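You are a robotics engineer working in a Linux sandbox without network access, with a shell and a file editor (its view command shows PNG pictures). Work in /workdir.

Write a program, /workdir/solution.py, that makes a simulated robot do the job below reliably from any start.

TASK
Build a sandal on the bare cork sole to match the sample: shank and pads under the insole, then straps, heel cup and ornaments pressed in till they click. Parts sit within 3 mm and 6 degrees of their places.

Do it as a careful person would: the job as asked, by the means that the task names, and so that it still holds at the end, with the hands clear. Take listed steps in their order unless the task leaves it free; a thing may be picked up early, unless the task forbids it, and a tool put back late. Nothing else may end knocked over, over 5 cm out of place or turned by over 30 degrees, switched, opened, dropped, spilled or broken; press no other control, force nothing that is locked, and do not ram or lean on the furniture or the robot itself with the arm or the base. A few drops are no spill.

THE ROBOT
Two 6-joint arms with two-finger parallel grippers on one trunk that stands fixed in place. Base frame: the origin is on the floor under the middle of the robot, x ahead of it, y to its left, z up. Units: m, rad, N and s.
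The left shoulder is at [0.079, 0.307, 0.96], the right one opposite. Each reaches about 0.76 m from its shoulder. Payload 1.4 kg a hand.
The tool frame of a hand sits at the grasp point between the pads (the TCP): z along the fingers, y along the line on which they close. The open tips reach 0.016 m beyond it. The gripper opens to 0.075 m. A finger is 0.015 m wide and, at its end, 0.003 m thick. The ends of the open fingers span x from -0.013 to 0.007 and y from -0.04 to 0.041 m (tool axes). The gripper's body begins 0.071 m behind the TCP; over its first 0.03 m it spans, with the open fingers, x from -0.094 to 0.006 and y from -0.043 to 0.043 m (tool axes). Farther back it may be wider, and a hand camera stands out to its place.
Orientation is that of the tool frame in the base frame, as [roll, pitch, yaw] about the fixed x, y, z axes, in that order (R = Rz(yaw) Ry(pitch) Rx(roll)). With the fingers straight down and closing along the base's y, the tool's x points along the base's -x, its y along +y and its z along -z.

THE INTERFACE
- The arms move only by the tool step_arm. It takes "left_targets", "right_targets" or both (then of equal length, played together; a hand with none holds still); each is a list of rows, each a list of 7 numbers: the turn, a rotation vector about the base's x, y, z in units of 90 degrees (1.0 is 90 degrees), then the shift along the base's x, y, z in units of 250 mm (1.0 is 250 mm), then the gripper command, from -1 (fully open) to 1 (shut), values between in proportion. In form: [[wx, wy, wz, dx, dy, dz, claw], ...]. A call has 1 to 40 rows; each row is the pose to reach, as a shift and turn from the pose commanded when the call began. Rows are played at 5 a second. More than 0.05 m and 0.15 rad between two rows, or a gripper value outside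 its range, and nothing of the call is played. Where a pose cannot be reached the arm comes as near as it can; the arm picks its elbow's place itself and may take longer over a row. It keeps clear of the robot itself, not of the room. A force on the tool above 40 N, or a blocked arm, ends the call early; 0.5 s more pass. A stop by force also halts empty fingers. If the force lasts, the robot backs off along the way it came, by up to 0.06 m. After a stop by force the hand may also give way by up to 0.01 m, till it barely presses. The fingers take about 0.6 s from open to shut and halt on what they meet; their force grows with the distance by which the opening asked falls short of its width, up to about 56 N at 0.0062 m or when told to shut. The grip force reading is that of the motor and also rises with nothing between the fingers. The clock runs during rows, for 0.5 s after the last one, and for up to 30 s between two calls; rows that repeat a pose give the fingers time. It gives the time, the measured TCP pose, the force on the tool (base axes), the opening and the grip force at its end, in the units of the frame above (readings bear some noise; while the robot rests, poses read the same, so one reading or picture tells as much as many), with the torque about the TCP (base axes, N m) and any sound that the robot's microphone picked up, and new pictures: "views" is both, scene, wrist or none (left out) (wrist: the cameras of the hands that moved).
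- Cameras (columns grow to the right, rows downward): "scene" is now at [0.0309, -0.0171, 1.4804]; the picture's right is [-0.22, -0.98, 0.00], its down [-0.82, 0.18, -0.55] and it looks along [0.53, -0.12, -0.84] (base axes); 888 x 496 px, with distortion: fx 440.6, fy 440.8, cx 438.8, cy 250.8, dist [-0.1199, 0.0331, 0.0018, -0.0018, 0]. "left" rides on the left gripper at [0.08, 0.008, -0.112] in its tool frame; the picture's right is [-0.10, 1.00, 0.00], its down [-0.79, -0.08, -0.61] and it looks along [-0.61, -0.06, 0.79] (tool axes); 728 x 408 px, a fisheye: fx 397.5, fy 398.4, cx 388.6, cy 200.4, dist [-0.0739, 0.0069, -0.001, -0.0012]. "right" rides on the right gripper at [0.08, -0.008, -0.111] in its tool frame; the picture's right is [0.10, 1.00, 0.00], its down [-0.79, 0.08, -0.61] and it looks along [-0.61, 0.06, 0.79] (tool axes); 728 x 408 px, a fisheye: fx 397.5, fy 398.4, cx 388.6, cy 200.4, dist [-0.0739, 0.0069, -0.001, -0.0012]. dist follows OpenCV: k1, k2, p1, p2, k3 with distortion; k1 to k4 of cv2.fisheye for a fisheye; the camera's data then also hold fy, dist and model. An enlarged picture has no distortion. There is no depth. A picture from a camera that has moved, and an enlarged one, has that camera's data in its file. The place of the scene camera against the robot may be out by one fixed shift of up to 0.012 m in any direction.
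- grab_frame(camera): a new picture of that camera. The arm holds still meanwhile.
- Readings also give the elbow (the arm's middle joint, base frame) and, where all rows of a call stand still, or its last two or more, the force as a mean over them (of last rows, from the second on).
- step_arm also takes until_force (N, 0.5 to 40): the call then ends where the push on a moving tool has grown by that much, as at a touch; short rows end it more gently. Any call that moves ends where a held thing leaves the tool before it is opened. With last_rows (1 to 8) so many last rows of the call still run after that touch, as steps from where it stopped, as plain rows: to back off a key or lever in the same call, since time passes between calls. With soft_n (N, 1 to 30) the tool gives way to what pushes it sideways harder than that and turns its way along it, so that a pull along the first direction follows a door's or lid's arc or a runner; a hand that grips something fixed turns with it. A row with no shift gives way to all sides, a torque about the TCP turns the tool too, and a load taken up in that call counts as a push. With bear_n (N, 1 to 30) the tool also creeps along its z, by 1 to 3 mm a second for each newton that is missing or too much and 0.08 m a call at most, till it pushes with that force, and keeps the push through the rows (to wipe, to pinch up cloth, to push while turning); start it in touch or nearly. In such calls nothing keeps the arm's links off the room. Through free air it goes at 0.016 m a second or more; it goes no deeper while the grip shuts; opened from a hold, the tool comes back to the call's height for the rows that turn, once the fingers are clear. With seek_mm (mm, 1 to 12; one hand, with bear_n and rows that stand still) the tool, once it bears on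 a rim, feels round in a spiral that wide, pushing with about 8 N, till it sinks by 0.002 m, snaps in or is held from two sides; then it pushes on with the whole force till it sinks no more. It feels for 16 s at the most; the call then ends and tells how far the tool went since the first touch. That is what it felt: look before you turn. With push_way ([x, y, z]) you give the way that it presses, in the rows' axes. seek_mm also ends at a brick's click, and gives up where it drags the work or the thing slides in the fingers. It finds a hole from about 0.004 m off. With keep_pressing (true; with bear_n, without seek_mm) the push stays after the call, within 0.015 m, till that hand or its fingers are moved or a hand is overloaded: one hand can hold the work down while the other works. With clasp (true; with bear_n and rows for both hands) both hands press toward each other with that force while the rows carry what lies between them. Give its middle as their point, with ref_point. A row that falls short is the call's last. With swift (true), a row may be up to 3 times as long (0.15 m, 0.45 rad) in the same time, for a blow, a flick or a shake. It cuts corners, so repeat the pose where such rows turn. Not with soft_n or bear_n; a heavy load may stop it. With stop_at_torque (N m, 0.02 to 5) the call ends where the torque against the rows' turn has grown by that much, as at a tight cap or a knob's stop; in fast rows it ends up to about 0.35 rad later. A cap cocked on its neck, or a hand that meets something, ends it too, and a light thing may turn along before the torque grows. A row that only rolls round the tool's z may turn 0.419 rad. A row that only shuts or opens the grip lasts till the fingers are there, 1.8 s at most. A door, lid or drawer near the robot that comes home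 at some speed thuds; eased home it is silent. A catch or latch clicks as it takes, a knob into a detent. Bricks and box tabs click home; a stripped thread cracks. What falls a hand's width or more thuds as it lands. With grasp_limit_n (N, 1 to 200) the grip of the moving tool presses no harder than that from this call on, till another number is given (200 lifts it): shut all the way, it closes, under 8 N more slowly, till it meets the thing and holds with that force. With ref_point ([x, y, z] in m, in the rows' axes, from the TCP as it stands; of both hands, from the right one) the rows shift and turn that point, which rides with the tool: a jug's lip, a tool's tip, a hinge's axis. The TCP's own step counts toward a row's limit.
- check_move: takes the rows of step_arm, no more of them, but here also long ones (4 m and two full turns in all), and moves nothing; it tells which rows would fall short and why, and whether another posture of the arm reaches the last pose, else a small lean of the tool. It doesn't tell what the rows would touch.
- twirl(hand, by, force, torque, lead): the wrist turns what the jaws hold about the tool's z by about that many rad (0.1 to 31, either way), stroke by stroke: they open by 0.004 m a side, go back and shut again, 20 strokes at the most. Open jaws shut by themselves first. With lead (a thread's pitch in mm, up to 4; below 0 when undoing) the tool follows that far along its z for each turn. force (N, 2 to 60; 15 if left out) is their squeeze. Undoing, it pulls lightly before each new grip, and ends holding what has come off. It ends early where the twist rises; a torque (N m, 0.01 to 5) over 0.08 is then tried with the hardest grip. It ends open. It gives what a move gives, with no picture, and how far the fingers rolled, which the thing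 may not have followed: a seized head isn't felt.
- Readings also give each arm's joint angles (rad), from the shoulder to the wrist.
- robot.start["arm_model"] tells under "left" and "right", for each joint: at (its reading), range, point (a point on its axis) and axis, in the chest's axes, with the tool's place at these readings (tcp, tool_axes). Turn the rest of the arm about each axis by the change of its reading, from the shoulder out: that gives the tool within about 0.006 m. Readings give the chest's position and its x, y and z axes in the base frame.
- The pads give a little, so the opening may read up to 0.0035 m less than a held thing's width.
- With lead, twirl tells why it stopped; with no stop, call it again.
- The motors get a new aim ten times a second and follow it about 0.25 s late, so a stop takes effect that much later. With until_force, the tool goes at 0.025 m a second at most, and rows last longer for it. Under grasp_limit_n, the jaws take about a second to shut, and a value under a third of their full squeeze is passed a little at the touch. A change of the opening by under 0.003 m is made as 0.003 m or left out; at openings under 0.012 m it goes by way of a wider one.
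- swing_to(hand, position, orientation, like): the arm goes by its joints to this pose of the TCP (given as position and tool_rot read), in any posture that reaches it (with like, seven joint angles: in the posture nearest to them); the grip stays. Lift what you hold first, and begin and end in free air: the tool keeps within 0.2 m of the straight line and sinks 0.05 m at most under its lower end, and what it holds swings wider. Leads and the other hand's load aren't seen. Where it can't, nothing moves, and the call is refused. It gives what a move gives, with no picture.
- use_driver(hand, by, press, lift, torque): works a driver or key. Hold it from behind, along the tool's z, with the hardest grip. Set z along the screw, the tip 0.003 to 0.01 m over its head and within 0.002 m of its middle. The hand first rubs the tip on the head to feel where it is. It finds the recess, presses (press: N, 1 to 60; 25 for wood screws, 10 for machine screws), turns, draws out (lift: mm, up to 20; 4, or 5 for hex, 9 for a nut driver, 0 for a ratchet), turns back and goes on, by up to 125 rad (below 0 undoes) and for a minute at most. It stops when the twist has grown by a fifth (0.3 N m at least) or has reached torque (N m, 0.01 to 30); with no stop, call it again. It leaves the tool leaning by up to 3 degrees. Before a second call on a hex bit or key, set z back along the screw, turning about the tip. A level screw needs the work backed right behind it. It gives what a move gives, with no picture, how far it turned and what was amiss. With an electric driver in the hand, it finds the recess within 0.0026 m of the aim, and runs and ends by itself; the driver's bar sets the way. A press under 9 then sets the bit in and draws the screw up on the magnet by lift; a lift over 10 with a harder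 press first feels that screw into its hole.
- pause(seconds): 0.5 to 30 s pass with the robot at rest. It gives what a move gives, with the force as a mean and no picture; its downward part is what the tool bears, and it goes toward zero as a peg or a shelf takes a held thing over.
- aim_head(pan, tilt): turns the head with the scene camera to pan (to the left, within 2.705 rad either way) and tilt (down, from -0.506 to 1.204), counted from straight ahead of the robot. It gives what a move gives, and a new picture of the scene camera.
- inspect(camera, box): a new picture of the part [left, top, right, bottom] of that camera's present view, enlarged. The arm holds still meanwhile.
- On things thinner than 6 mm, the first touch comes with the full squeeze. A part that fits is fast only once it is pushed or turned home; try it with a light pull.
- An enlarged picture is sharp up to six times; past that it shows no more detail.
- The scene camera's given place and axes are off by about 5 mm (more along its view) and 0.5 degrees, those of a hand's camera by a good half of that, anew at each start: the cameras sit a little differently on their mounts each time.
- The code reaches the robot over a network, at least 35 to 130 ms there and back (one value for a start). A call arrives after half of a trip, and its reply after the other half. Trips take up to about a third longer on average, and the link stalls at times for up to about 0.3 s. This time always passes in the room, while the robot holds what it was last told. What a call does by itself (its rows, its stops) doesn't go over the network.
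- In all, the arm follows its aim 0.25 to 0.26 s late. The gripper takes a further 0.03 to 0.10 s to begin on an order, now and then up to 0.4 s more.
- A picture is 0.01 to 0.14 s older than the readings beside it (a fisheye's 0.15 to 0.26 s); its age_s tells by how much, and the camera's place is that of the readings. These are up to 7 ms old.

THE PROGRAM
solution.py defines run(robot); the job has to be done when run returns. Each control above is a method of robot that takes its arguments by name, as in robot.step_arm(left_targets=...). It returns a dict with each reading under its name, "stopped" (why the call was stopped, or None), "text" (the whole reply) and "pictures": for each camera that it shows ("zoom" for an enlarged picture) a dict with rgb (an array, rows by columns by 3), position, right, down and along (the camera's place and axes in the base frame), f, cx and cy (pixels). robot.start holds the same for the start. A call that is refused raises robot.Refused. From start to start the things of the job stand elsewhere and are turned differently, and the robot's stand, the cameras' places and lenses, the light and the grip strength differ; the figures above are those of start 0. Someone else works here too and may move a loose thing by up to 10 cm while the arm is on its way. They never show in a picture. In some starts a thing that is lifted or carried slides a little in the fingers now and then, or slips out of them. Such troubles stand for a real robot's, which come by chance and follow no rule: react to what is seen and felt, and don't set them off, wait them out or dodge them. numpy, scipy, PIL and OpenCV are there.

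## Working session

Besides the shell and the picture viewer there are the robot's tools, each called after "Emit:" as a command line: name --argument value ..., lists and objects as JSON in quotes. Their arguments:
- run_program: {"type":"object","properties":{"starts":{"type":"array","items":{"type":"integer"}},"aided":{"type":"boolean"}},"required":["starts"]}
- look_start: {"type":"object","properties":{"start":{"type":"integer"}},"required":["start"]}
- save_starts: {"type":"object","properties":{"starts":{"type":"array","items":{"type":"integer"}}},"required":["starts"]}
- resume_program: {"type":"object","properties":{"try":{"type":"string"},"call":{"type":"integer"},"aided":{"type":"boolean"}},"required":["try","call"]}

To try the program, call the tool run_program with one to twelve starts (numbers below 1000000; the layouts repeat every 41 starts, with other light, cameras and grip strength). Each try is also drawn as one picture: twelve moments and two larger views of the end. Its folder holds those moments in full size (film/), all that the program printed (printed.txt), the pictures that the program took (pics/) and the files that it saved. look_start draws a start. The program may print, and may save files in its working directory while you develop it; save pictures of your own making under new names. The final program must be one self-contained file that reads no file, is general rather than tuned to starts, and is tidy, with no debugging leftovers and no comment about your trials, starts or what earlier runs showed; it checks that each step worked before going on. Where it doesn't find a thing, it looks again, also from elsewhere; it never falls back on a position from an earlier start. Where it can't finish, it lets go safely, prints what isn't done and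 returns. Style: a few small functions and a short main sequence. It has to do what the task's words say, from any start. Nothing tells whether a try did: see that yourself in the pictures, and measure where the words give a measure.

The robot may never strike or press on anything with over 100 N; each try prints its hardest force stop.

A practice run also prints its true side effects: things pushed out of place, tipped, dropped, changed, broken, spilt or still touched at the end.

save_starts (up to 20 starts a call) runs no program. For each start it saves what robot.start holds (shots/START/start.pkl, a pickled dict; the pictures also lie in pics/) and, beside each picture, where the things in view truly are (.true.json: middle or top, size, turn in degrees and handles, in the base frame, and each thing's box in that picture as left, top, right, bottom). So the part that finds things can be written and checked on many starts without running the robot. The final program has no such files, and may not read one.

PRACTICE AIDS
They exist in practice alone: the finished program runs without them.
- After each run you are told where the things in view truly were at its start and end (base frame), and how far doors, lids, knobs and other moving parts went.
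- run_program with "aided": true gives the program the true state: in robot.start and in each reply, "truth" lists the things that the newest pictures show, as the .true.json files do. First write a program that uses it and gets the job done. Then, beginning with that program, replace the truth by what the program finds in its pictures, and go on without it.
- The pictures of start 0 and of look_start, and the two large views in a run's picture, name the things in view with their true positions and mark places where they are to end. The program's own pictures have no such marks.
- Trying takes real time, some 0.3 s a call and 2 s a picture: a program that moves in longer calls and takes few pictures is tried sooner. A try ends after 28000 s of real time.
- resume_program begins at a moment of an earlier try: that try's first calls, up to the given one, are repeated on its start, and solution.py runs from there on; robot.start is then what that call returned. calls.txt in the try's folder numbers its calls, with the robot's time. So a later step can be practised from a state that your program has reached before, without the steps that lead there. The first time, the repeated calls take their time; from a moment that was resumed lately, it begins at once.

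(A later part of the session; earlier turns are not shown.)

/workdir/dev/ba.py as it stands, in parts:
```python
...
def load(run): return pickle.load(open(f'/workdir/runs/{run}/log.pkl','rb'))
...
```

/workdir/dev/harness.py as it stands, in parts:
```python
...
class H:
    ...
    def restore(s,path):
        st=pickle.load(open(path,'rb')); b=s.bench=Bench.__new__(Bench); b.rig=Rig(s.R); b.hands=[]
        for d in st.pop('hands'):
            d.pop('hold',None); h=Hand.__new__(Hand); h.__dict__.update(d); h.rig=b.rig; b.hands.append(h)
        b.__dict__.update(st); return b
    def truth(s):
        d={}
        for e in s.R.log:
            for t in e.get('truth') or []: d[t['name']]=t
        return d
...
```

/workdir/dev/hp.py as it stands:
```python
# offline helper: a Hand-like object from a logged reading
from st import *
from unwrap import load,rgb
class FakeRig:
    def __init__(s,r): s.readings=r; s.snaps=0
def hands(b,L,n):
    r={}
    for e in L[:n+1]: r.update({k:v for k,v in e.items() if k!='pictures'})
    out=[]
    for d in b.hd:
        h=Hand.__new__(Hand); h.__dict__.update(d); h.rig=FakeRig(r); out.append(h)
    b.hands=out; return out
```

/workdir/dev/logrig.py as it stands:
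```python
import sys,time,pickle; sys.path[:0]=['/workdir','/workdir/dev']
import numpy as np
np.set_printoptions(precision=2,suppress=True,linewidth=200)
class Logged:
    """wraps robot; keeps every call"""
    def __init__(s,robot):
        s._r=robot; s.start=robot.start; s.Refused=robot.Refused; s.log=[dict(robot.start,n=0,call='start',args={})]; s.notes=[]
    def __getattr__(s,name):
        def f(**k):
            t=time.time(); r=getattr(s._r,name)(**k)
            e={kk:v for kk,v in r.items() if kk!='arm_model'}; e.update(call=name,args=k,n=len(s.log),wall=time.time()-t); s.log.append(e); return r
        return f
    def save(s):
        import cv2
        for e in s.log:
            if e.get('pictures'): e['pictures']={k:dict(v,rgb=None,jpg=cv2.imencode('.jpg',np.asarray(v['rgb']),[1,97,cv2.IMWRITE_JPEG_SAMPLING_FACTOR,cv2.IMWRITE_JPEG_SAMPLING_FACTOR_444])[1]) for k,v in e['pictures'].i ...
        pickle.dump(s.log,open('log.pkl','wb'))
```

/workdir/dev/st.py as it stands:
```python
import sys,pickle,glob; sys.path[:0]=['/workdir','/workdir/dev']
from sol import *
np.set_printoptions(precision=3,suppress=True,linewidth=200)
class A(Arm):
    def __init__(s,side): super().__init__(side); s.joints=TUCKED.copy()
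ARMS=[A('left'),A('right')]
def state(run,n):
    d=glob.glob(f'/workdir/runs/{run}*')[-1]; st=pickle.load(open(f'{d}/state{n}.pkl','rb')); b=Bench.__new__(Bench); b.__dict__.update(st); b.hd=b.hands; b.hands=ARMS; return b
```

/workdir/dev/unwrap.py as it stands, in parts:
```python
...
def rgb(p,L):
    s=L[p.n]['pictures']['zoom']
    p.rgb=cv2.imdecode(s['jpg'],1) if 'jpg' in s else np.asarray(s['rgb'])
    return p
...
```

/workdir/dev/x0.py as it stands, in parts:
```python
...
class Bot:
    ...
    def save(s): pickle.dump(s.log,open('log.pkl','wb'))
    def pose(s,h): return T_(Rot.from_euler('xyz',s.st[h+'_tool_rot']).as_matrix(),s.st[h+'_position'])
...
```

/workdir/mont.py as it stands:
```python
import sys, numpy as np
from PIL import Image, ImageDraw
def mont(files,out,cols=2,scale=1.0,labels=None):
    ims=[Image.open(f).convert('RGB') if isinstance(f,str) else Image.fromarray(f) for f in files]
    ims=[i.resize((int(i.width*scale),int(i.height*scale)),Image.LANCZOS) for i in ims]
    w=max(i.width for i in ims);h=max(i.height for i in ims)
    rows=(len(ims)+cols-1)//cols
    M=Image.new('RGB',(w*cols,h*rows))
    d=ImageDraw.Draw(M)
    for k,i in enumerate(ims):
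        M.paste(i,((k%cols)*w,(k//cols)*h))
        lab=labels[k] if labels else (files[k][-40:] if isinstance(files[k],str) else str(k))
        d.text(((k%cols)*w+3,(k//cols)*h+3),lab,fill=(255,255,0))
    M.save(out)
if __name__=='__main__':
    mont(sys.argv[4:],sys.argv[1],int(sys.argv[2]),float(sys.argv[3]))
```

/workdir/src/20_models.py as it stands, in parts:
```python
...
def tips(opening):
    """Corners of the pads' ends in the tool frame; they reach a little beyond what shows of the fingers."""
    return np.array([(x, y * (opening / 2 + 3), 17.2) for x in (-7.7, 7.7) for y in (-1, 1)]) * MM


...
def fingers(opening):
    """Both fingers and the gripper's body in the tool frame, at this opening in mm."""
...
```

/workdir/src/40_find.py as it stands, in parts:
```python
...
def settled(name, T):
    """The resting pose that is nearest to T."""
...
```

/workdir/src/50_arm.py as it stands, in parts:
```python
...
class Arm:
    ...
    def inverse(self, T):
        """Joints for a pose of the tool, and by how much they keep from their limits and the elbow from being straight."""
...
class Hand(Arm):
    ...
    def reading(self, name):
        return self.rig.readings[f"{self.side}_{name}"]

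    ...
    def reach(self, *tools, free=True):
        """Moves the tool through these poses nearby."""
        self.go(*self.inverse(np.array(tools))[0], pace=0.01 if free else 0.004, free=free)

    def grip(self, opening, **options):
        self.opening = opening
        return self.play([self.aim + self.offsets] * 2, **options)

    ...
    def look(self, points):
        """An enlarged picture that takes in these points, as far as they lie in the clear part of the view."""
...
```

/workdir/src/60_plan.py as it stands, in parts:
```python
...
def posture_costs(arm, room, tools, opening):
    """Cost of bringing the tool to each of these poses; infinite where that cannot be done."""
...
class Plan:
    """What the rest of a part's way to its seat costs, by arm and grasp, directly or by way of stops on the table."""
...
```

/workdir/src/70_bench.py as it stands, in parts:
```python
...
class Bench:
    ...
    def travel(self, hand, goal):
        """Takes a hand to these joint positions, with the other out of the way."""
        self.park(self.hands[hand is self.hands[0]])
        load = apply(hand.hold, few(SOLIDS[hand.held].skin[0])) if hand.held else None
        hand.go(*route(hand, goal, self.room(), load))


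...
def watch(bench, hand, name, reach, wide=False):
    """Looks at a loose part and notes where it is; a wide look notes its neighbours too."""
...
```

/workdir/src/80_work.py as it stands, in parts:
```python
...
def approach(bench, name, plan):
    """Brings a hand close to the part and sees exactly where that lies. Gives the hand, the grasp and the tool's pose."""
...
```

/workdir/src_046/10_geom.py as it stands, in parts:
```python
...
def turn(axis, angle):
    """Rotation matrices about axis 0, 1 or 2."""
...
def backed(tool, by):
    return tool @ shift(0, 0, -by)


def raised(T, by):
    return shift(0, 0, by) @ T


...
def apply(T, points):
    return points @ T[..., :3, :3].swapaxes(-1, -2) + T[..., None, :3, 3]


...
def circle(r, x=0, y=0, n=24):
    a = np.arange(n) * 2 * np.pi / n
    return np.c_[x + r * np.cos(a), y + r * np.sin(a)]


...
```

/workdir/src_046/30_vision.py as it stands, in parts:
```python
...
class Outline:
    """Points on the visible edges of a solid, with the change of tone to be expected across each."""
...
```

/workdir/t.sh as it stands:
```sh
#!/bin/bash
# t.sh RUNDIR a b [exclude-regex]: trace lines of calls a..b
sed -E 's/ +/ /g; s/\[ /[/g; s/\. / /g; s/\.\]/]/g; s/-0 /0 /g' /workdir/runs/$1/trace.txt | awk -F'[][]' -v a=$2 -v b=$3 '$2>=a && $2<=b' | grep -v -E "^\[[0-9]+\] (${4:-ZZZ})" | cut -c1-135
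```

```bash
cd /workdir && ./t.sh 052_start0 205 232 "carrier|sample|stand|sign|large|small|heel|wide|instep|buckle" | head -12; ./t.sh 052_start7 251 262 | head; python3 mont.py v/m.png 3 0.62 runs/052_start0/f0194_sole.jpg runs/052_start0/f0209_sole.jpg runs/052_start7/f0219_hold*.jpg runs/052_start7/f0226_toe*.jpg runs/052_start7/f0249_toe*.jpg runs/052_start10/f0251_hold*.jpg
```

```text
[206] sole r q 0.69 n 105 [-0.2 -0.3 -0.5 -0.1 -0.1 0.1]
[206] down [-0.1 0.8 -0.8 -0.1 -0.1 0.1] TRUE [0 1 4] yaw 0.0 tilt 0
[209] hold insole r q 0.83 n 747 [0 -0.3 0 0 -0.1 0 ]
[209] sole r q 0.00 n 0 [0 0 0 0 0 0]
[209] TROUBLE the sole is not where it was
[228] toe strap r q 0.93 n 440 [-0.6 4.5 -3.4 -0.2 0.1 0.4]
[228] scan [42.1 -39.2 74 ] {}
[251] toe strap l q 0.78 n 329 [-0.1 0.3 -0.5 0.1 -0.2 0.8]
[252] at grasp [-1.9 0 -1.9 0 2.1 3.4]
[253] at grasp [0.2 -1.9 -0.7 -3.9 1.2 -4.7]
[254] gripped toe strap 4.0 5.585688252427605 30.7
[256] hold toe strap l q 0.97 n 600 [2.3 0.2 1.8 1.3 3.7 8.2]
[256] TROUBLE there is no place for the toe strap
```

View /workdir/v/m.png

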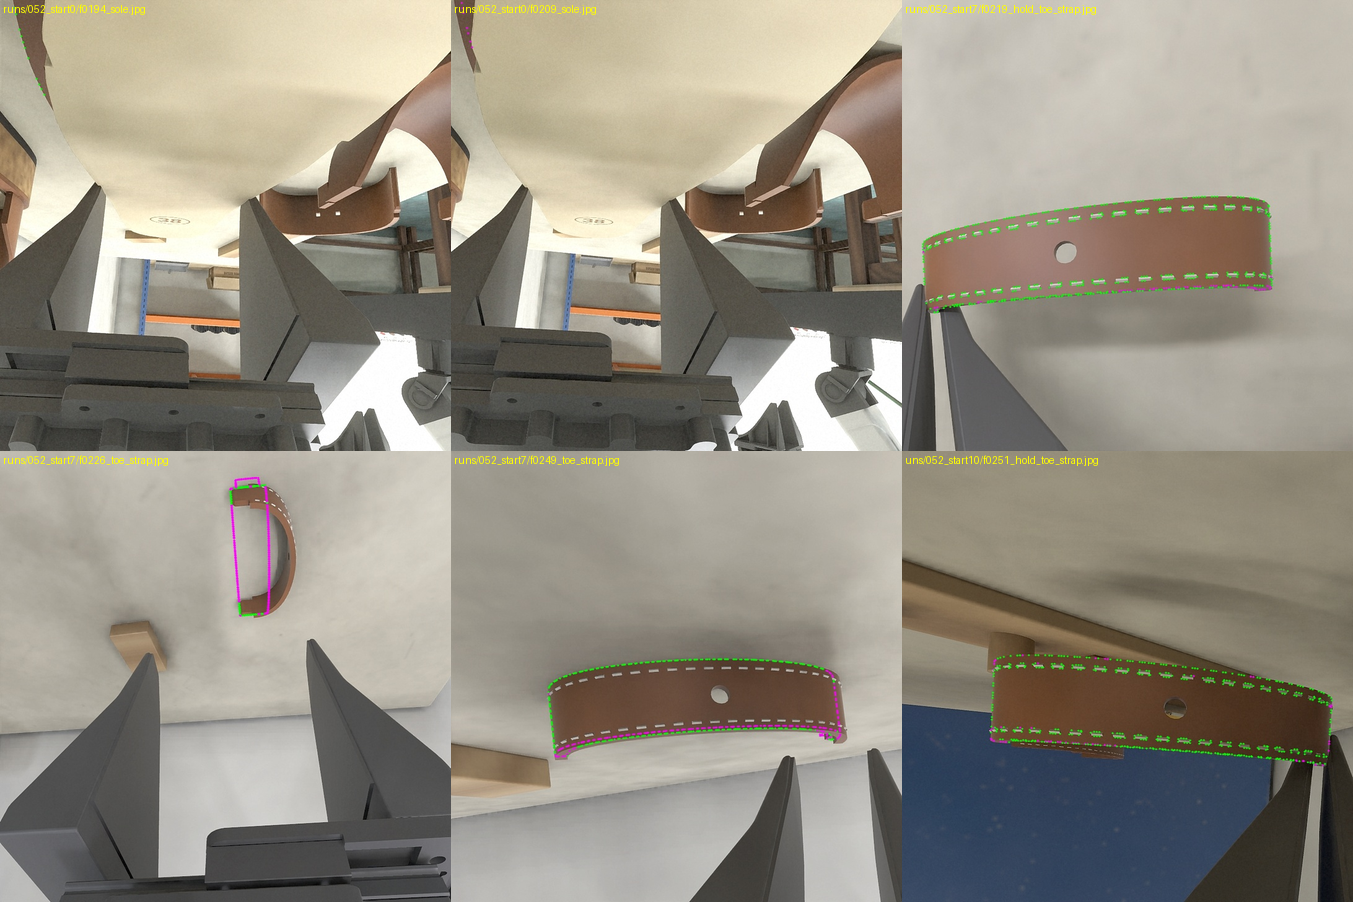

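```bash
cd /workdir && X="carrier|sample|stand|sign|large|small|heel|wide|instep|buckle|toe"; ./t.sh 052_start9 150 232 "$X" | head -42; echo; ./t.sh 052_start8 128 200 "$X|sole|aim|insole" | head -30
```

```text
[153] sole l q 0.83 n 855 [-0.1 1.3 0.2 0.1 0.1 0 ]
[153] home 0.6099726775956286
[153] part forefoot pad l q 0.89 n 344 [-3.9 -0.2 2.4 -0.1 1.8 -0.4]
[153] unseated 0.984445078456229
[153] BUILT forefoot pad TRUE [-0.5 0.1 -0.6] yaw 0.0 tilt 0
[153] CHECKPOINT forefoot pad t 296.3 wall 351
[155] insole l q 0.90 n 482 [-6.8 -0.7 3.8 0 0.2 -0.1]
[157] insole l q 0.84 n 488 [0.8 0 -3.1 0.4 0.4 0 ]
[158] at grasp [1.3 1.3 1.4 3.5 -4.5 1.2]
[159] at grasp [-2 -1.3 -0.1 -4.4 5.4 -0.3]
[160] TROUBLE it slipped out of the fingers
[163] scan [39.4 31.6 74 ] {'insole': array([383., 314., 757])}
[166] insole l q 0.98 n 485 [-3.5 2.9 0.8 0 -0.4 0.2]
[168] insole l q 0.96 n 490 [0.7 0.3 -2.1 0.2 -0.5 0 ]
[170] insole l q 0.99 n 436 [-0.1 0.3 -0.2 0 -0.4 0.1]
[171] at grasp [1.8 -0.4 0.3 2.8 -2.3 -2.4]
[172] TROUBLE it slipped out of the fingers
[175] scan [38 31.7 74 ] {'insole': array([359., 310., 751])}
[178] insole l q 0.56 n 487 [-2.8 0.7 -2.2 -0.2 -0.1 -0.3]
[180] insole l q 0.60 n 379 [0.9 -1.4 -4.1 0.2 0.1 -0.2]
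[181] at grasp [-0.6 -0.6 -1.9 1.2 2.7 -1.9]
[182] at grasp [-1.1 -0.1 -1.9 1.8 4.9 -0.8]
[183] at grasp [-1.5 -0.6 -1.7 1.7 6.7 -2 ]
[185] gripped insole 0.0 63.15260510326603 0.0
[187] hold insole l q 0.11 n 586 [-3.4 12.6 10.3 -10.2 1.6 -6 ]
[191] TROUBLE the insole is not held as it should be
[193] scan [36.7 30.9 74 ] {'insole': array([335., 313., 754])}
[195] insole l q 0.65 n 475 [-1.8 -6.1 -5.7 0.2 0.1 -0.6]
[197] insole l q 0.92 n 484 [2.2 2.8 -8.4 0.2 0.8 -0.1]
[199] insole l q 0.96 n 483 [-0.2 -0.4 -0.1 -0.2 0.4 -0.2]
[200] at grasp [-0.1 -0.6 1 1.6 1.6 -0.6]
[201] TROUBLE it slipped out of the fingers
[203] scan [36.7 30.9 74 ] {}
[216] insole l q 0.93 n 478 [-10 0.7 3.5 0 0.1 1.7]
[218] insole l q 0.90 n 489 [1 0 -4 0.4 0.4 -0.1]
[219] at grasp [1.4 0.9 0.8 4.2 -3.4 -4.7]
[220] gripped insole 0.0 63.15260510326603 0.0
[222] hold insole l q 0.49 n 564 [-0.8 -0.4 -11.5 -2.1 1.9 -0.7]
[226] TROUBLE the insole is not held as it should be
[228] scan [36.7 30.2 74 ] {'insole': array([336., 304., 750])}
[230] insole l q 0.89 n 488 [-0.8 -4.4 -8.1 -0.2 0.3 -0.3]
[232] insole l q 0.92 n 479 [1.3 1.6 -5.9 0.5 0.6 0 ]

[129] part heel pad r q 0.86 n 329 [0.1 -0.2 0.5 0.1 0.1 -0.1]
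[129] unseated 0.2984398166739791
[129] BUILT heel pad TRUE [1.2 -1.4 -0.6] yaw -49.0 tilt 0
[129] CHECKPOINT heel pad t 289.6 wall 337
[133] forefoot pad l q 0.96 n 500 [2 -3.2 -2.7 0.3 0.3 0.5]
[135] forefoot pad l q 0.93 n 500 [-1 0.6 -0.6 0.1 -0.1 0 ]
[136] at grasp [-1 -0.2 -0.2 -2.1 -1.3 -3 ]
[137] gripped forefoot pad 28.2 29.999999999969994 16.0
[139] hold forefoot pad l q 0.93 n 749 [2.8 -1.6 -1.5 -0.9 -0.7 0.1]
[140] TROUBLE it slipped out of the fingers
[146] scan [48.4 2.6 74 ] {'forefoot pad': array([422., 111., 744])}
[151] forefoot pad r q 0.96 n 500 [2.9 -1.8 4.8 -0.2 0 0.1]
[153] forefoot pad r q 0.91 n 500 [-0.8 0.9 -0.3 0.7 0 0 ]
[155] forefoot pad r q 0.91 n 500 [-0.6 0.4 0 0.1 0 0.1]
[156] at grasp [0.7 0.2 -2.8 -0.7 -6.1 -4.1]
[157] at grasp [-1.8 -0.3 -3.5 -5.5 4.8 -0.3]
[158] at grasp [-0.1 1.7 1.8 2.9 -0.5 -0.6]
[160] gripped forefoot pad 28.5 29.999999999969997 16.0
[162] hold forefoot pad r q 0.85 n 666 [-0.9 0.4 -2.8 3.1 7.5 -1.2]
[164] hold forefoot pad r q 0.87 n 675 [0 0.1 0 0.5 0.2 -0.1]
[165] put down [1.6 -2.1 3.2 -12.5 -5.2 8 ]
[170] forefoot pad r q 0.94 n 499 [1.7 -0.7 0.4 -0.1 -0.1 1.1]
[172] forefoot pad r q 0.91 n 500 [-0.4 0.9 0.5 0.4 0.3 0.4]
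[173] at grasp [-0.4 3 1.3 5.9 1.3 6.4]
[174] at grasp [-2 -1.4 0.7 -6 6 -2.1]
[175] at grasp [0.5 -0.3 0.8 -4.6 1.3 -2.4]
[176] gripped forefoot pad 28.5 29.999999999969997 16.1
[178] hold forefoot pad r q 0.88 n 705 [-0.4 1.8 -3.5 3.1 0.9 -0.5]
[179] TROUBLE it slipped out of the fingers
[185] scan [33.1 -13.1 74 ] {'forefoot pad': array([267., -94., 745])}
```

```bash
cd /workdir && python3 - <<'F'
import pickle
for run,ns in (('052_start9',(159,160,161,171,172,173,201)),('052_start8',(137,138,140,141,177,179))):
    L=pickle.load(open(f'runs/{run}/log.pkl','rb'))
    for n in ns:
        e=L[n]; side='left' if 'left_targets' in e['args'] else 'right'
        t=[x for x in e.get('truth') or [] if 'leather' in x['name'] or 'forefoot' in x['name']]
        print(run[-1],n,len(e['args'].get(side+'_targets',[])),e['args'].get('grasp_limit_n'),e.get('stopped'),e.get('heard'),e.get(side+'_width'),e.get(side+'_finger_force'),e.get(side+'_position'),[(x['centre'],x['tilt']) for x in t])
F
python3 mont.py v/m.png 3 0.62 runs/052_start9/f0157_insole.jpg runs/052_start9/f0166_insole.jpg runs/052_start9/f0170_insole.jpg runs/052_start9/f0180_insole.jpg runs/052_start9/f0199_insole.jpg runs/052_start9/f0222_hold*.jpg
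```

```text
9 159 4 None None None 0.0742 0.0 [0.41, 0.328, 0.7721] [([0.535, -0.021, 0.766], 0), ([0.409, 0.303, 0.756], 0)]
9 160 2 20 stopped in row 2 (left hand): the held thing left the tool; the commanded pose is now the measured one None 0.0505 1.3 [0.4111, 0.3266, 0.7753] [([0.535, -0.021, 0.766], 0), ([0.404, 0.302, 0.757], 6)]
9 161 20 None None None 0.0747 0.1 [0.3518, 0.2822, 0.8684] [([0.535, -0.021, 0.766], 0), ([0.396, 0.302, 0.756], 0)]
9 171 8 None None None 0.0747 0.1 [0.391, 0.3326, 0.7689] [([0.535, -0.021, 0.766], 0), ([0.396, 0.302, 0.756], 0)]
9 172 2 20 stopped in row 2 (left hand): the held thing left the tool; the commanded pose is now the measured one None 0.032 1.0 [0.3916, 0.331, 0.7716] [([0.535, -0.021, 0.766], 0), ([0.38, 0.3, 0.752], 16)]
9 173 20 None None None 0.0747 0.0 [0.3442, 0.2868, 0.8538] [([0.535, -0.021, 0.766], 0), ([0.371, 0.298, 0.75], 14)]
9 201 2 20 stopped in row 1 (left hand): the held thing left the tool; the commanded pose is now the measured one None 0.0318 0.0 [0.3494, 0.3232, 0.7619] [([0.535, -0.021, 0.766], 0), ([0.348, 0.29, 0.742], 0)]
8 137 2 20 None None 0.0282 16.0 [0.4832, 0.1233, 0.7664] [([0.491, 0.126, 0.745], 0), ([0.246, 0.225, 0.756], 0)]
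8 138 7 None None None 0.0282 16.5 [0.4803, 0.1245, 0.789] [([0.487, 0.126, 0.767], 1), ([0.246, 0.225, 0.756], 0)]
8 140 18 None stopped in row 8 (left hand): the held thing left the tool; the commanded pose is now the measured one thud 0.0 0.1 [0.4693, 0.0071, 0.9187] [([0.421, 0.099, 0.744], 0), ([0.246, 0.225, 0.756], 0)]
8 141 2 None None None 0.0 0.0 [0.4693, 0.0071, 0.9186] [([0.421, 0.099, 0.744], 0), ([0.246, 0.225, 0.756], 0)]
8 177 7 None None None 0.0285 16.4 [0.2588, -0.0995, 0.7868] [([0.258, -0.087, 0.771], 0), ([0.246, 0.225, 0.756], 0)]
8 179 20 None stopped in row 11 (right hand): the held thing left the tool; the commanded pose is now the measured one None 0.0112 0.1 [0.3192, -0.1461, 0.8289] [([0.26, -0.098, 0.744], 180), ([0.246, 0.225, 0.756], 0)]
```

View /workdir/v/m.png

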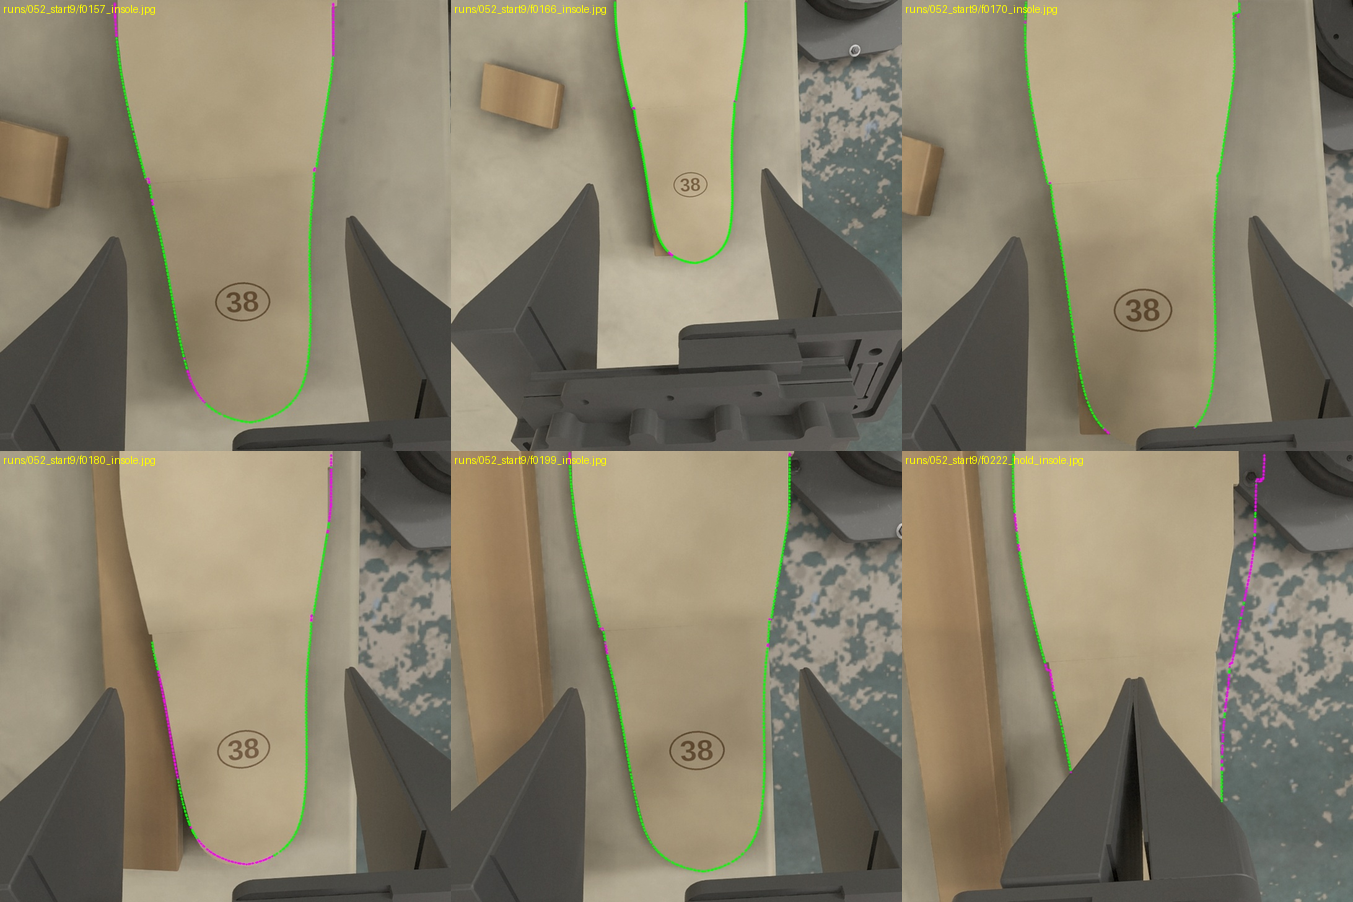

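```bash
cd /workdir && cat > dev/t_ins.py <<'F'
from hp import *
np.set_printoptions(precision=1,suppress=True)
U=np.array([1e3]*3+[57.3]*3)
for run in sys.argv[1:]:
  F,L=load(run)
  for n,what,p,T1,T,tool,w in F:
    if what!='insole' or np.linalg.norm(tool[:3,3]-T1[:3,3])>0.07: continue
    rgb(p,L); others=[(fingers(round(w,1)),tool)]
    f=Fit([(p,others)],SOLIDS['insole'],T1,[.01,.01,.01,.05,.05,.1],(16,12,8,6,4,3,3,3),count=900)
    g=Fit([(p,others)],SOLIDS['insole'],T1,[.01,.01,.01,.005,.005,.1],(16,12,8,6,4,3,3,3),count=900)
    c=np.array([[-2,-18,0]])*MM
    print(run,n,'z',round(apply(T1,c)[0,2]*1e3,1),'tilt',gap(T1,settled('insole',T1))[3:]*57,'free',round(f.quality,2),(apply(f.T,c)-apply(T1,c))[0]*1e3,gap(f.T,T1)[3:]*57,'level',round(g.quality,2),(apply(g.T,c)-apply(T1,c))[0]*1e3)
F
cd dev; python3 t_ins.py 052_start9 052_start0 052_start1 052_start8 052_start4 052_start6 | head -30; cd ..; for s in 0 1 4 6 7 8 10; do ./t.sh 052_start$s 0 999 | grep -A1 "gripped insole" | tr '\n' ' '; echo; done
```

```text
052_start9 157 z 754.8 tilt [ 0.4  0.6 -0. ] free 0.88 [-0.  -0.4  0.5] [0.  0.7 0. ] level 0.87 [-0.  -0.3  0.3]
052_start9 168 z 752.8 tilt [ 0.2 -0.9  0. ] free 0.82 [-0.  -0.3  0.8] [ 0.6 -3.5 -0.2] level 0.83 [-0.1 -1.1  1.5]
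052_start9 170 z 752.7 tilt [ 0.2 -1.3  0. ] free 0.87 [ 0.  -0.3  0.9] [ 0.8 -1.4 -0.1] level 0.88 [0.1 0.  0.8]
052_start9 180 z 747.7 tilt [ 0.1 -0.1  0. ] free 0.57 [-0.4  1.  -1.5] [ 1.5 -8.5 -0.3] level 0.42 [ 0.2  1.8 -0.4]
052_start9 197 z 740.0 tilt [ 0.4  0.9 -0. ] free 0.91 [ 0.   0.2 -0. ] [-0.1  0.6 -0. ] level 0.91 [ 0.   0.2 -0.1]
052_start9 199 z 739.8 tilt [ 0.2  1.3 -0. ] free 0.95 [0. 0. 0.] [ 0.  -0.1 -0. ] level 0.95 [0. 0. 0.]
052_start9 218 z 739.6 tilt [ 0.4  0.5 -0. ] free 0.91 [-0.  -0.2  0.2] [-0.  -0.1 -0. ] level 0.91 [-0.  -0.2  0.2]
052_start9 232 z 740.1 tilt [ 0.2  0.9 -0. ] free 0.91 [ 0.   0.2 -0.1] [-0.1  0.4 -0. ] level 0.91 [ 0.   0.2 -0.2]
052_start9 234 z 739.8 tilt [ 0.2  1.2 -0. ] free 0.94 [-0.  -0.2  0.1] [ 0.  -0.6 -0. ] level 0.94 [-0.  -0.2  0.2]
052_start9 248 z 739.9 tilt [ 0.4  0.4 -0. ] free 0.92 [ 0.   0.1 -0. ] [-0.1 -0.1 -0. ] level 0.92 [0.  0.1 0. ]
052_start9 262 z 739.6 tilt [ 0.5  0.1 -0. ] free 0.93 [ 0.  0. -0.] [ 0.  -0.1  0. ] level 0.93 [0. 0. 0.]
052_start0 185 z 759.1 tilt [ 0.6 -0.1 -0. ] free 0.97 [ 0.  -0.1  0. ] [0. 0. 0.] level 0.97 [ 0.  -0.1  0. ]
052_start1 188 z 752.1 tilt [ 0.3  0.1 -0. ] free 0.92 [ 0.   0.2 -0. ] [-0.   0.3  0. ] level 0.92 [0.  0.1 0. ]
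052_start8 232 z 752.8 tilt [0.1 0.8 0. ] free 0.91 [ 0.  -0.   0.2] [ 0.1 -0.1 -0.1] level 0.91 [0.  0.  0.2]
052_start4 169 z 754.2 tilt [ 0.4 -0.1  0. ] free 0.96 [-0.   0.2  0. ] [-0.1 -0.2 -0. ] level 0.96 [0.  0.1 0. ]
052_start6 139 z 757.4 tilt [ 0.4 -0.1  0. ] free 0.96 [ 0.  -0.1  0. ] [ 0.  0. -0.] level 0.96 [ 0.  -0.1  0. ]
[190] gripped insole 63.2 64.75896860296956 16.1 [192] hold insole r q 0.85 n 704 [-0.3 0.2 0.3 0.5 0.5 0.2] 
[143] gripped insole 62.79999999999999 64.07130789779622 17.4 [145] hold insole l q 0.91 n 699 [-0.7 -1.7 -0.2 0 0.4 -0.4] 
[171] gripped insole 64.10000000000001 66.68829374338898 16.9 [173] hold insole l q 0.90 n 609 [0.2 -0.5 -0.1 0.1 -0.8 -0.1] 
[141] gripped insole 62.9 64.49660418069843 15.8 [143] hold insole l q 0.94 n 737 [-0.1 -0.2 -0.5 0.4 0.8 0.7] 
[169] gripped insole 63.4 64.49660418069843 17.4 [171] hold insole l q 0.94 n 639 [-0.4 -0.7 -0.2 -0.1 0.1 0 ] 
[234] gripped insole 63.9 64.07130789779622 16.0 [236] hold insole l q 0.87 n 683 [0.1 -0.7 0.2 0.2 0.1 0 ] 
[191] gripped insole 63.2 64.49660418069843 17.2 [193] hold insole l q 0.93 n 654 [-0.6 -1.3 -0.1 0 -0.7 -0.2] 
```

```bash
cd /workdir && cat > dev/t_ins2.py <<'F'
from hp import *
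np.set_printoptions(precision=1,suppress=True)
ims=[]
for run,st,n,g in (('052_start9',153,157,159),('052_start9',153,170,171),('052_start9',153,199,200),('052_start8',0,232,233),('052_start4',0,169,170),('052_start6',0,139,140)):
    F,L=load(run); import os
    st=max(int(f[5:-4]) for f in os.listdir(f'/workdir/runs/{run}') if f.startswith('state') and int(f[5:-4])<n); b=state(run,st)
    _,what,p,T1,T,tool,w=[x for x in F if x[0]==n and x[1]=='insole'][0]; rgb(p,L)
    side=0 if 'left_targets' in L[g]['args'] else 1
    h=hands(b,L,g)[side]; G=inv(T1)@h.tool
    print(run,n,'z',G[:3,2].round(2).tolist(),'y',G[:3,1].round(2).tolist(),'tips',(apply(G,tips(75))*1e3).round(1).tolist(),'offs',h.offsets*1e3)
    b=state(run,st); h2=hands(b,L,g+1)[side]; print('    after',gap(h2.tool,h.tool)*1e3,h2.width,h2.reading('ft_force'),h.reading('ft_force'))
    im=p.rgb.copy()
    for x in Outline(p,fingers(round(w,1)),tool,(),900).pixels: cv2.circle(im,tuple(x.astype(int)),1,(0,255,0),-1)
    ims.append(im[250:])
cv2.imwrite('/workdir/v/m.png',np.concatenate([np.concatenate(ims[:2],1),np.concatenate(ims[3:5],1)])[...,::-1])
F
cd dev; python3 t_ins2.py
```

```text
052_start9 157 z [-0.02, 0.34, -0.94] y [1.0, 0.03, -0.01] tips [[-44.1, -26.5, -3.2], [36.9, -24.1, -3.6], [-44.5, -12.0, 2.0], [36.5, -9.6, 1.6]] offs [ 32.7   4.5  -0.3  49.   32.5 -62.7]
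    after [  1.3  -1.5   3.1 -20.7  -3.9   8.7] 50.5 [0.9, -0.2, 2.2] [2.2, 0.3, 1.2]
052_start9 170 z [-0.01, 0.5, -0.86] y [1.0, 0.03, 0.0] tips [[-40.3, -24.1, -3.8], [40.7, -21.5, -3.6], [-40.7, -10.8, 3.9], [40.2, -8.2, 4.1]] offs [ 32.7   4.5  -0.3  49.   32.5 -62.7]
    after [  0.7  -1.5   2.8 -13.3  -1.6   0.1] 32.0 [1.2, 0.4, 1.2] [-0.6, -0.3, 0.4]
052_start9 199 z [-0.01, 0.34, -0.94] y [1.0, 0.03, -0.0] tips [[-42.4, -25.6, -0.2], [38.5, -23.1, -0.3], [-42.9, -11.1, 5.1], [38.1, -8.7, 5.0]] offs [ 32.7   4.5  -0.3  49.   32.5 -62.7]
    after [ 1.  -0.1  2.  -9.4 -6.9  1.9] 31.8 [-0.6, -0.7, 0.4] [-0.5, -0.1, 1.1]
052_start8 232 z [-0.01, 0.34, -0.94] y [-1.0, -0.03, -0.0] tips [[38.7, -6.1, 1.0], [-42.3, -8.8, 0.9], [39.2, -20.5, -4.3], [-41.8, -23.3, -4.3]] offs [39.1 13.4 -3.3 27.4 -6.  77.7]
    after [-0.1  0.1  0.  -1.1 -0.2 -5.1] 63.9 [0.2, 0.5, 0.3] [0.0, 0.5, 1.4]
052_start4 169 z [-0.0, -0.0, -1.0] y [-1.0, -0.03, 0.0] tips [[38.8, -10.3, -4.6], [-42.1, -12.7, -4.6], [39.3, -25.7, -4.6], [-41.7, -28.1, -4.6]] offs [ 23.5   1.8  -7.3  11.3  30.  -27. ]
    after [-0.6 -0.2 -0.  -1.3  3.   0.3] 64.10000000000001 [-0.3, 0.0, 0.4] [0.1, -0.2, -0.3]
052_start6 139 z [0.0, 0.01, -1.0] y [1.0, 0.03, 0.0] tips [[-40.0, -25.7, -4.5], [40.9, -23.5, -4.3], [-40.5, -10.3, -4.4], [40.5, -8.1, -4.1]] offs [ -6.6  -7.2  -0.   -3.9 -24.   69.9]
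    after [ 0.5  0.2 -0.2  3.9  1.5  0. ] 62.9 [0.9, 0.8, 0.2] [0.4, 0.7, 0.4]
```

View /workdir/v/m.png

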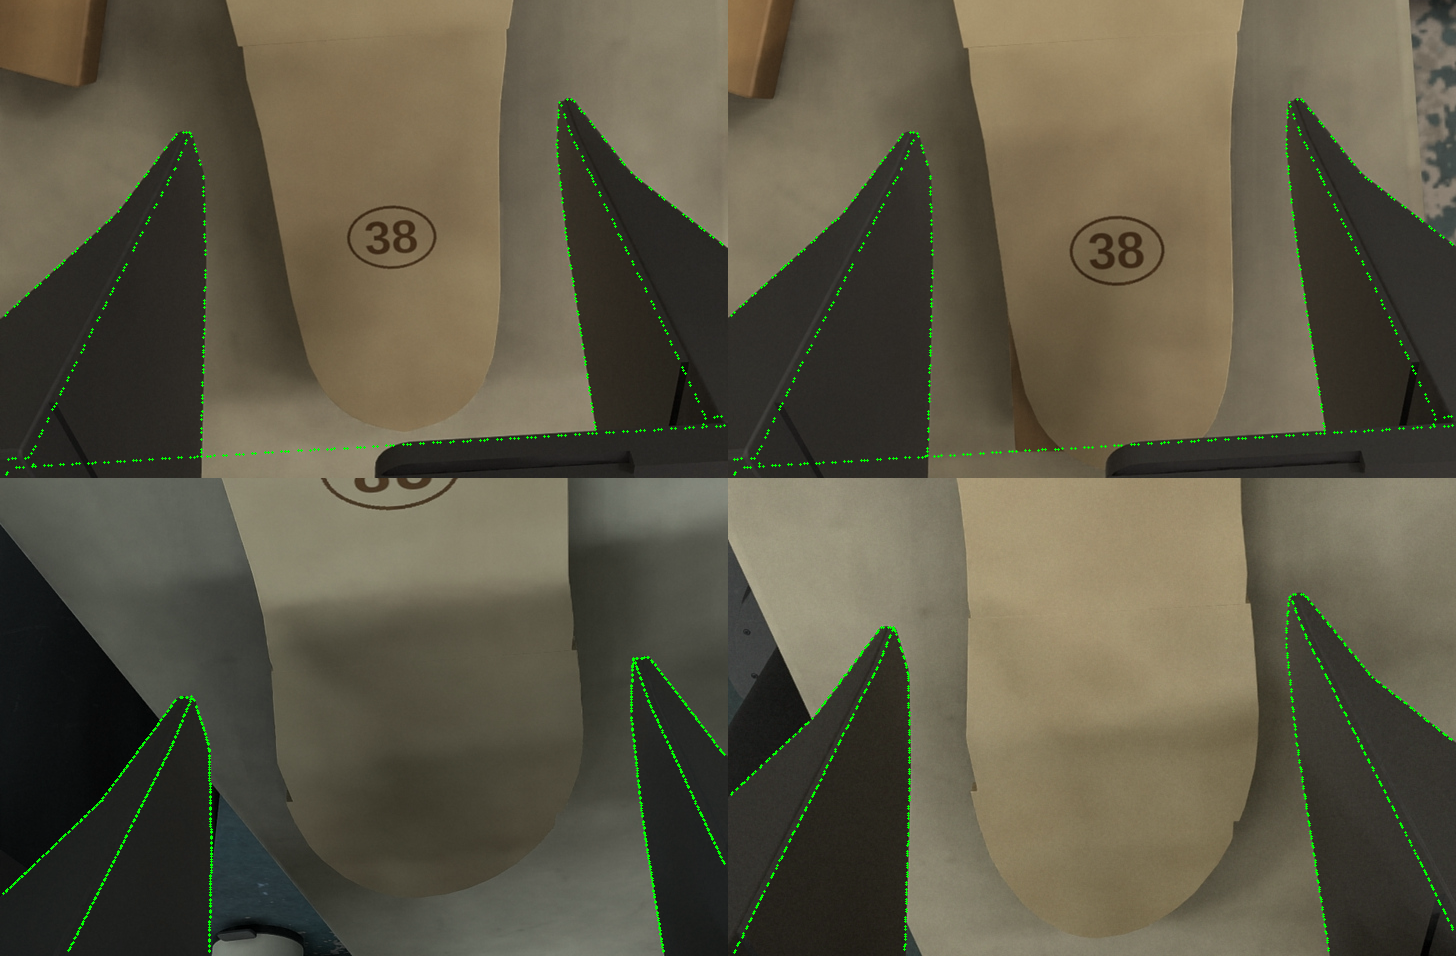

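```bash
cd /workdir && cat dev/res.py; cat > dev/x_touch.py <<'F'
from harness import *
def go(robot):
    h=H(robot); b=h.restore('/workdir/runs/052_start9/state153.pkl'); hand=b.hands[0]
    room=b.room()
    spots=[np.array([x,y,TABLE_Z]) for x in np.arange(.36,.5,.01) for y in np.arange(.0,.6,.01)]
    best=None
    def tool_at(p,yaw,lean):
        R=turn(2,yaw)@turn(1,np.pi+np.radians(lean)); T=pose(R,p); T[2,3]+=TABLE_Z-apply(T,tips(0))[:,2].min(); return T
    leans=(-35,-20,-10,0,10,20,35)
    for yaw in np.radians([-90,90,0,180]):
        c=sum(posture_costs(hand,room,raised(np.array([tool_at(p,yaw,l) for p in spots]),0.003),30) for l in leans)
        if best is None or c.min()<best[0]: best=(c.min(),spots[c.argmin()],yaw)
    _,p,yaw=best; print(best)
    for opening in (30,):
      for l in leans+(-20,20):
        hand.opening=opening; T=tool_at(p,yaw,l)
        b.travel(hand,hand.inverse(raised(T,0.015))[0])
        hand.reach(raised(T,0.004),raised(T,-0.012),free=False)
        a=apply(hand.tool,tips(opening))[:,2]
        print(l,'x-axis z',round(hand.tool[2,0],2),'tips',((a-TABLE_Z)*1e3).round(1),hand.reading('ft_force'),flush=True)
        hand.reach(raised(T,0.015))
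    h.R.save()
F
cat > solution.py <<'F'
import sys; sys.path[:0]=['/workdir','/workdir/dev']
from x_touch import go
def run(robot): go(robot)
F
```

```text
import sys
run,n=sys.argv[1:3]; body=sys.argv[3] if len(sys.argv)>3 else 'for name in loose(b): build(b,name)'
open('/workdir/solution.py','w').write(f'''import sys; sys.path[:0]=['/workdir','/workdir/dev']
from harness import *
def run(robot):
    h=H(robot)
    try:
        b=h.restore('/workdir/runs/{run}/state{n}.pkl')
        {body}
    except Trouble as t: print('STOP',t)
    finally:
        for n in SEATS: h.say('END',n,h.true_seat(n))
        h.R.save()
''')
```

Emit:
resume_program --try "052_start9" --call 153 --aided true

```text
start 9: the program ran to its end; ended at 370 s after 27 calls; force stops 0; side effects: none; picture: runs/053_start9/film.png
truly, at the start (base frame, m): cork sole middle [0.533, 0.033, 0.757], turned -177.0 degrees; shoe shank middle [0.507, 0.289, 0.755], turned 157.0 degrees; heel pad middle [0.678, 0.275, 0.744], turned 119.0 degrees; forefoot pad middle [0.605, 0.254, 0.744], turned -142.0 degrees; leather insole middle [0.409, 0.303, 0.756], turned 175.0 degrees; heel cup middle [0.402, -0.129, 0.763], turned -131.0 degrees; toe strap middle [0.423, 0.111, 0.749], turned 119.0 degrees; wide strap middle [0.569, -0.191, 0.757], turned 9.0 degrees; instep strap middle [0.435, -0.354, 0.753], turned 64.0 degrees; small dome stud middle [0.539, -0.245, 0.747], turned 114.0 degrees; sandal buckle middle [0.643, -0.371, 0.762], turned 141.0 degrees; large dome stud middle [0.49, -0.165, 0.747], turned 4.0 degrees; insole rest middle [0.41, 0.304, 0.747], turned -95.0 degrees; shank block middle [0.507, 0.289, 0.746], turned -113.0 degrees; finished sandal middle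 [0.662, 0.008, 0.795], turned -176.0 degrees; sample sign middle [0.69, -0.205, 0.765], turned -90.0 degrees
truly, at the end (base frame, m): cork sole middle [0.533, 0.033, 0.757], turned -177.0 degrees; shoe shank middle [0.533, 0.051, 0.768], turned 2.0 degrees; heel pad middle [0.528, 0.123, 0.766], turned 152.0 degrees; forefoot pad middle [0.535, -0.021, 0.766], turned -177.0 degrees; leather insole middle [0.409, 0.303, 0.756], turned 175.0 degrees; heel cup middle [0.402, -0.129, 0.763], turned -131.0 degrees; toe strap middle [0.423, 0.111, 0.749], turned 119.0 degrees; wide strap middle [0.569, -0.191, 0.757], turned 9.0 degrees; instep strap middle [0.435, -0.354, 0.753], turned 64.0 degrees; small dome stud middle [0.539, -0.245, 0.747], turned 114.0 degrees; sandal buckle middle [0.643, -0.371, 0.762], turned 141.0 degrees; large dome stud middle [0.49, -0.165, 0.747], turned 4.0 degrees; shank block middle [0.507, 0.289, 0.746], turned -113.0 degrees; finished sandal middle [0.662, 0.008, 0.795], turned -176.0 degrees; sample sign middle [0.69, -0.205, 0.765], turned -90.0 degrees
(np.float64(7.2719715656421835), array([0.4, 0.1, 0.7]), np.float64(-1.5707963267948966))
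-35 x-axis z -0.58 tips [ 6.3  6.4 -2.6 -2.6] [-2.0, 2.1, 6.1]
-20 x-axis z -0.34 tips [ 3.2  3.2 -2.1 -2.1] [-1.5, 1.9, 6.7]
-10 x-axis z -0.18 tips [ 0.9  0.9 -1.9 -1.9] [-1.0, 1.5, 5.4]
0 x-axis z -0.0 tips [-1.  -0.9 -1.  -1. ] [-0.5, 0.7, 4.9]
10 x-axis z 0.17 tips [-0.7 -0.4  1.9  2.2] [-1.2, 0.1, 3.3]
20 x-axis z 0.35 tips [ 0.  -0.   5.4  5.4] [-1.9, 0.3, 4.4]
35 x-axis z 0.59 tips [ 1.   0.6 10.   9.7] [-1.6, 1.4, 4.2]
-20 x-axis z -0.34 tips [ 3.   3.2 -2.2 -2. ] [-1.0, 1.6, 7.9]
20 x-axis z 0.34 tips [0.1 0.3 5.3 5.4] [-0.1, -0.8, 4.6]
```

```bash
cd /workdir && cat > dev/x_ins.py <<'F'
from harness import *
def go(robot):
    h=H(robot); b=h.restore('/workdir/runs/052_start9/state153.pkl'); name='insole'
    plan = Plan(b.hands, name, b.poses["sole"] @ SEATS[name], b.room(name))
    def tr():
        t=h.truth()['leather insole']; return t['centre'],t['tilt']
    for mode in (MODES):
        hand,grasp,tool=approach(b,name,plan)
        hand.opening=grasp.opening; tool=raised(tool,mode[1]*MM)
        hand.reach(backed(tool,0.02),tool); hand.reach(tool)
        T0=b.poses[name]; watch(b,hand,name,0.003); G=inv(b.poses[name])@hand.tool
        print(mode,'refit',gap(b.poses[name],T0)*U,'tips',(apply(G,tips(75))*1e3)[:,2],flush=True)
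        t0=hand.tool
        try:
            if mode[0]=='shut': hand.grip(0,grasp_limit_n=20)
            else: hand.grip(grasp.width+1,grasp_limit_n=20); print('  w',hand.width); hand.grip(grasp.width-3.5)
        except Trouble as t: print('  ',t)
        print('   moved',gap(hand.tool,t0)*1e3,hand.width,hand.reading('finger_force'),tr(),flush=True)
        hand.look(apply(b.poses[name],few(SOLIDS[name].points)))
        hand.grip(75); hand.reach(backed(tool,0.035)); watch(b,hand,name,0.02)
    h.R.save()
MODES=[('soft',0),('shut',-3),('shut',0),('soft',0)]
F
cat > solution.py <<'F'
import sys; sys.path[:0]=['/workdir','/workdir/dev']
from x_ins import go
def run(robot): go(robot)
F
```

```text
(no output)
```

Emit:
resume_program --try "052_start9" --call 153 --aided true

```text
start 9: the program crashed; ended at 348 s after 37 calls; force stops 0; side effects: none; picture: runs/054_start9/film.png
truly, at the start (base frame, m): cork sole middle [0.533, 0.033, 0.757], turned -177.0 degrees; shoe shank middle [0.507, 0.289, 0.755], turned 157.0 degrees; heel pad middle [0.678, 0.275, 0.744], turned 119.0 degrees; forefoot pad middle [0.605, 0.254, 0.744], turned -142.0 degrees; leather insole middle [0.409, 0.303, 0.756], turned 175.0 degrees; heel cup middle [0.402, -0.129, 0.763], turned -131.0 degrees; toe strap middle [0.423, 0.111, 0.749], turned 119.0 degrees; wide strap middle [0.569, -0.191, 0.757], turned 9.0 degrees; instep strap middle [0.435, -0.354, 0.753], turned 64.0 degrees; small dome stud middle [0.539, -0.245, 0.747], turned 114.0 degrees; sandal buckle middle [0.643, -0.371, 0.762], turned 141.0 degrees; large dome stud middle [0.49, -0.165, 0.747], turned 4.0 degrees; insole rest middle [0.41, 0.304, 0.747], turned -95.0 degrees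; shank block middle [0.507, 0.289, 0.746], turned -113.0 degrees; finished sandal middle [0.662, 0.008, 0.795], turned -176.0 degrees; sample sign middle [0.69, -0.205, 0.765], turned -90.0 degrees
truly, at the end (base frame, m): cork sole middle [0.533, 0.033, 0.757], turned -177.0 degrees; shoe shank middle [0.533, 0.051, 0.768], turned 2.0 degrees; heel pad middle [0.528, 0.123, 0.766], turned 152.0 degrees; forefoot pad middle [0.535, -0.021, 0.766], turned -177.0 degrees; leather insole middle [0.375, 0.306, 0.751], turned -179.0 degrees; heel cup middle [0.402, -0.129, 0.763], turned -131.0 degrees; toe strap middle [0.423, 0.111, 0.749], turned 119.0 degrees; wide strap middle [0.569, -0.191, 0.757], turned 9.0 degrees; instep strap middle [0.435, -0.354, 0.753], turned 64.0 degrees; small dome stud middle [0.539, -0.245, 0.747], turned 114.0 degrees; sandal buckle middle [0.643, -0.371, 0.762], turned 141.0 degrees; large dome stud middle [0.49, -0.165, 0.747], turned 4.0 degrees; insole rest middle [0.41, 0.304, 0.747], turned -95.0 degrees; shank block middle [0.507, 0.289, 0.746], turned -113.0 degrees; finished sandal middle [0.662, 0.008, 0.795], turned -176.0 degrees
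('soft', 0) refit [ 0.7  2.3 -1.8  0.3  0.1  0.1] tips [-0.8 -1.1  4.4  4.2]
  w 65.3
   moved [ 0.2 -0.9  2.4 -6.3 -3.   2.6] 61.0 3.9 ([0.409, 0.302, 0.757], 4)
('shut', -3) refit [ 1.4  1.4 -2.5  0.2  0.1 -0.1] tips [-4.4 -4.6  0.8  0.7]
   moved [-0.1  0.1  0.2 -0.   0.   0.1] 63.0 16.2 ([0.408, 0.302, 0.756], 0)
('shut', 0) refit [ 0.6  1.8 -2.4  0.2  0.1  0.1] tips [-1.4 -1.8  4.   3.5]
   it slipped out of the fingers
   moved [ 1.5 -1.6  3.5 -8.4 -5.1  2.8] 46.199999999999996 0.2 ([0.401, 0.304, 0.757], 6)
Traceback (most recent call last):
  File "solution.py", line 3, in run
    def run(robot): go(robot)
                    ~~^^^^^^^
  File "/workdir/dev/x_ins.py", line 20, in go
    hand.grip(75); hand.reach(backed(tool,0.035)); watch(b,hand,name,0.02)
                                                   ~~~~~^^^^^^^^^^^^^^^^^^
  File "/workdir/sol.py", line 1520, in watch
    raise Trouble(f"the {name} is not where it was")
sol.Trouble: the insole is not where it was
```

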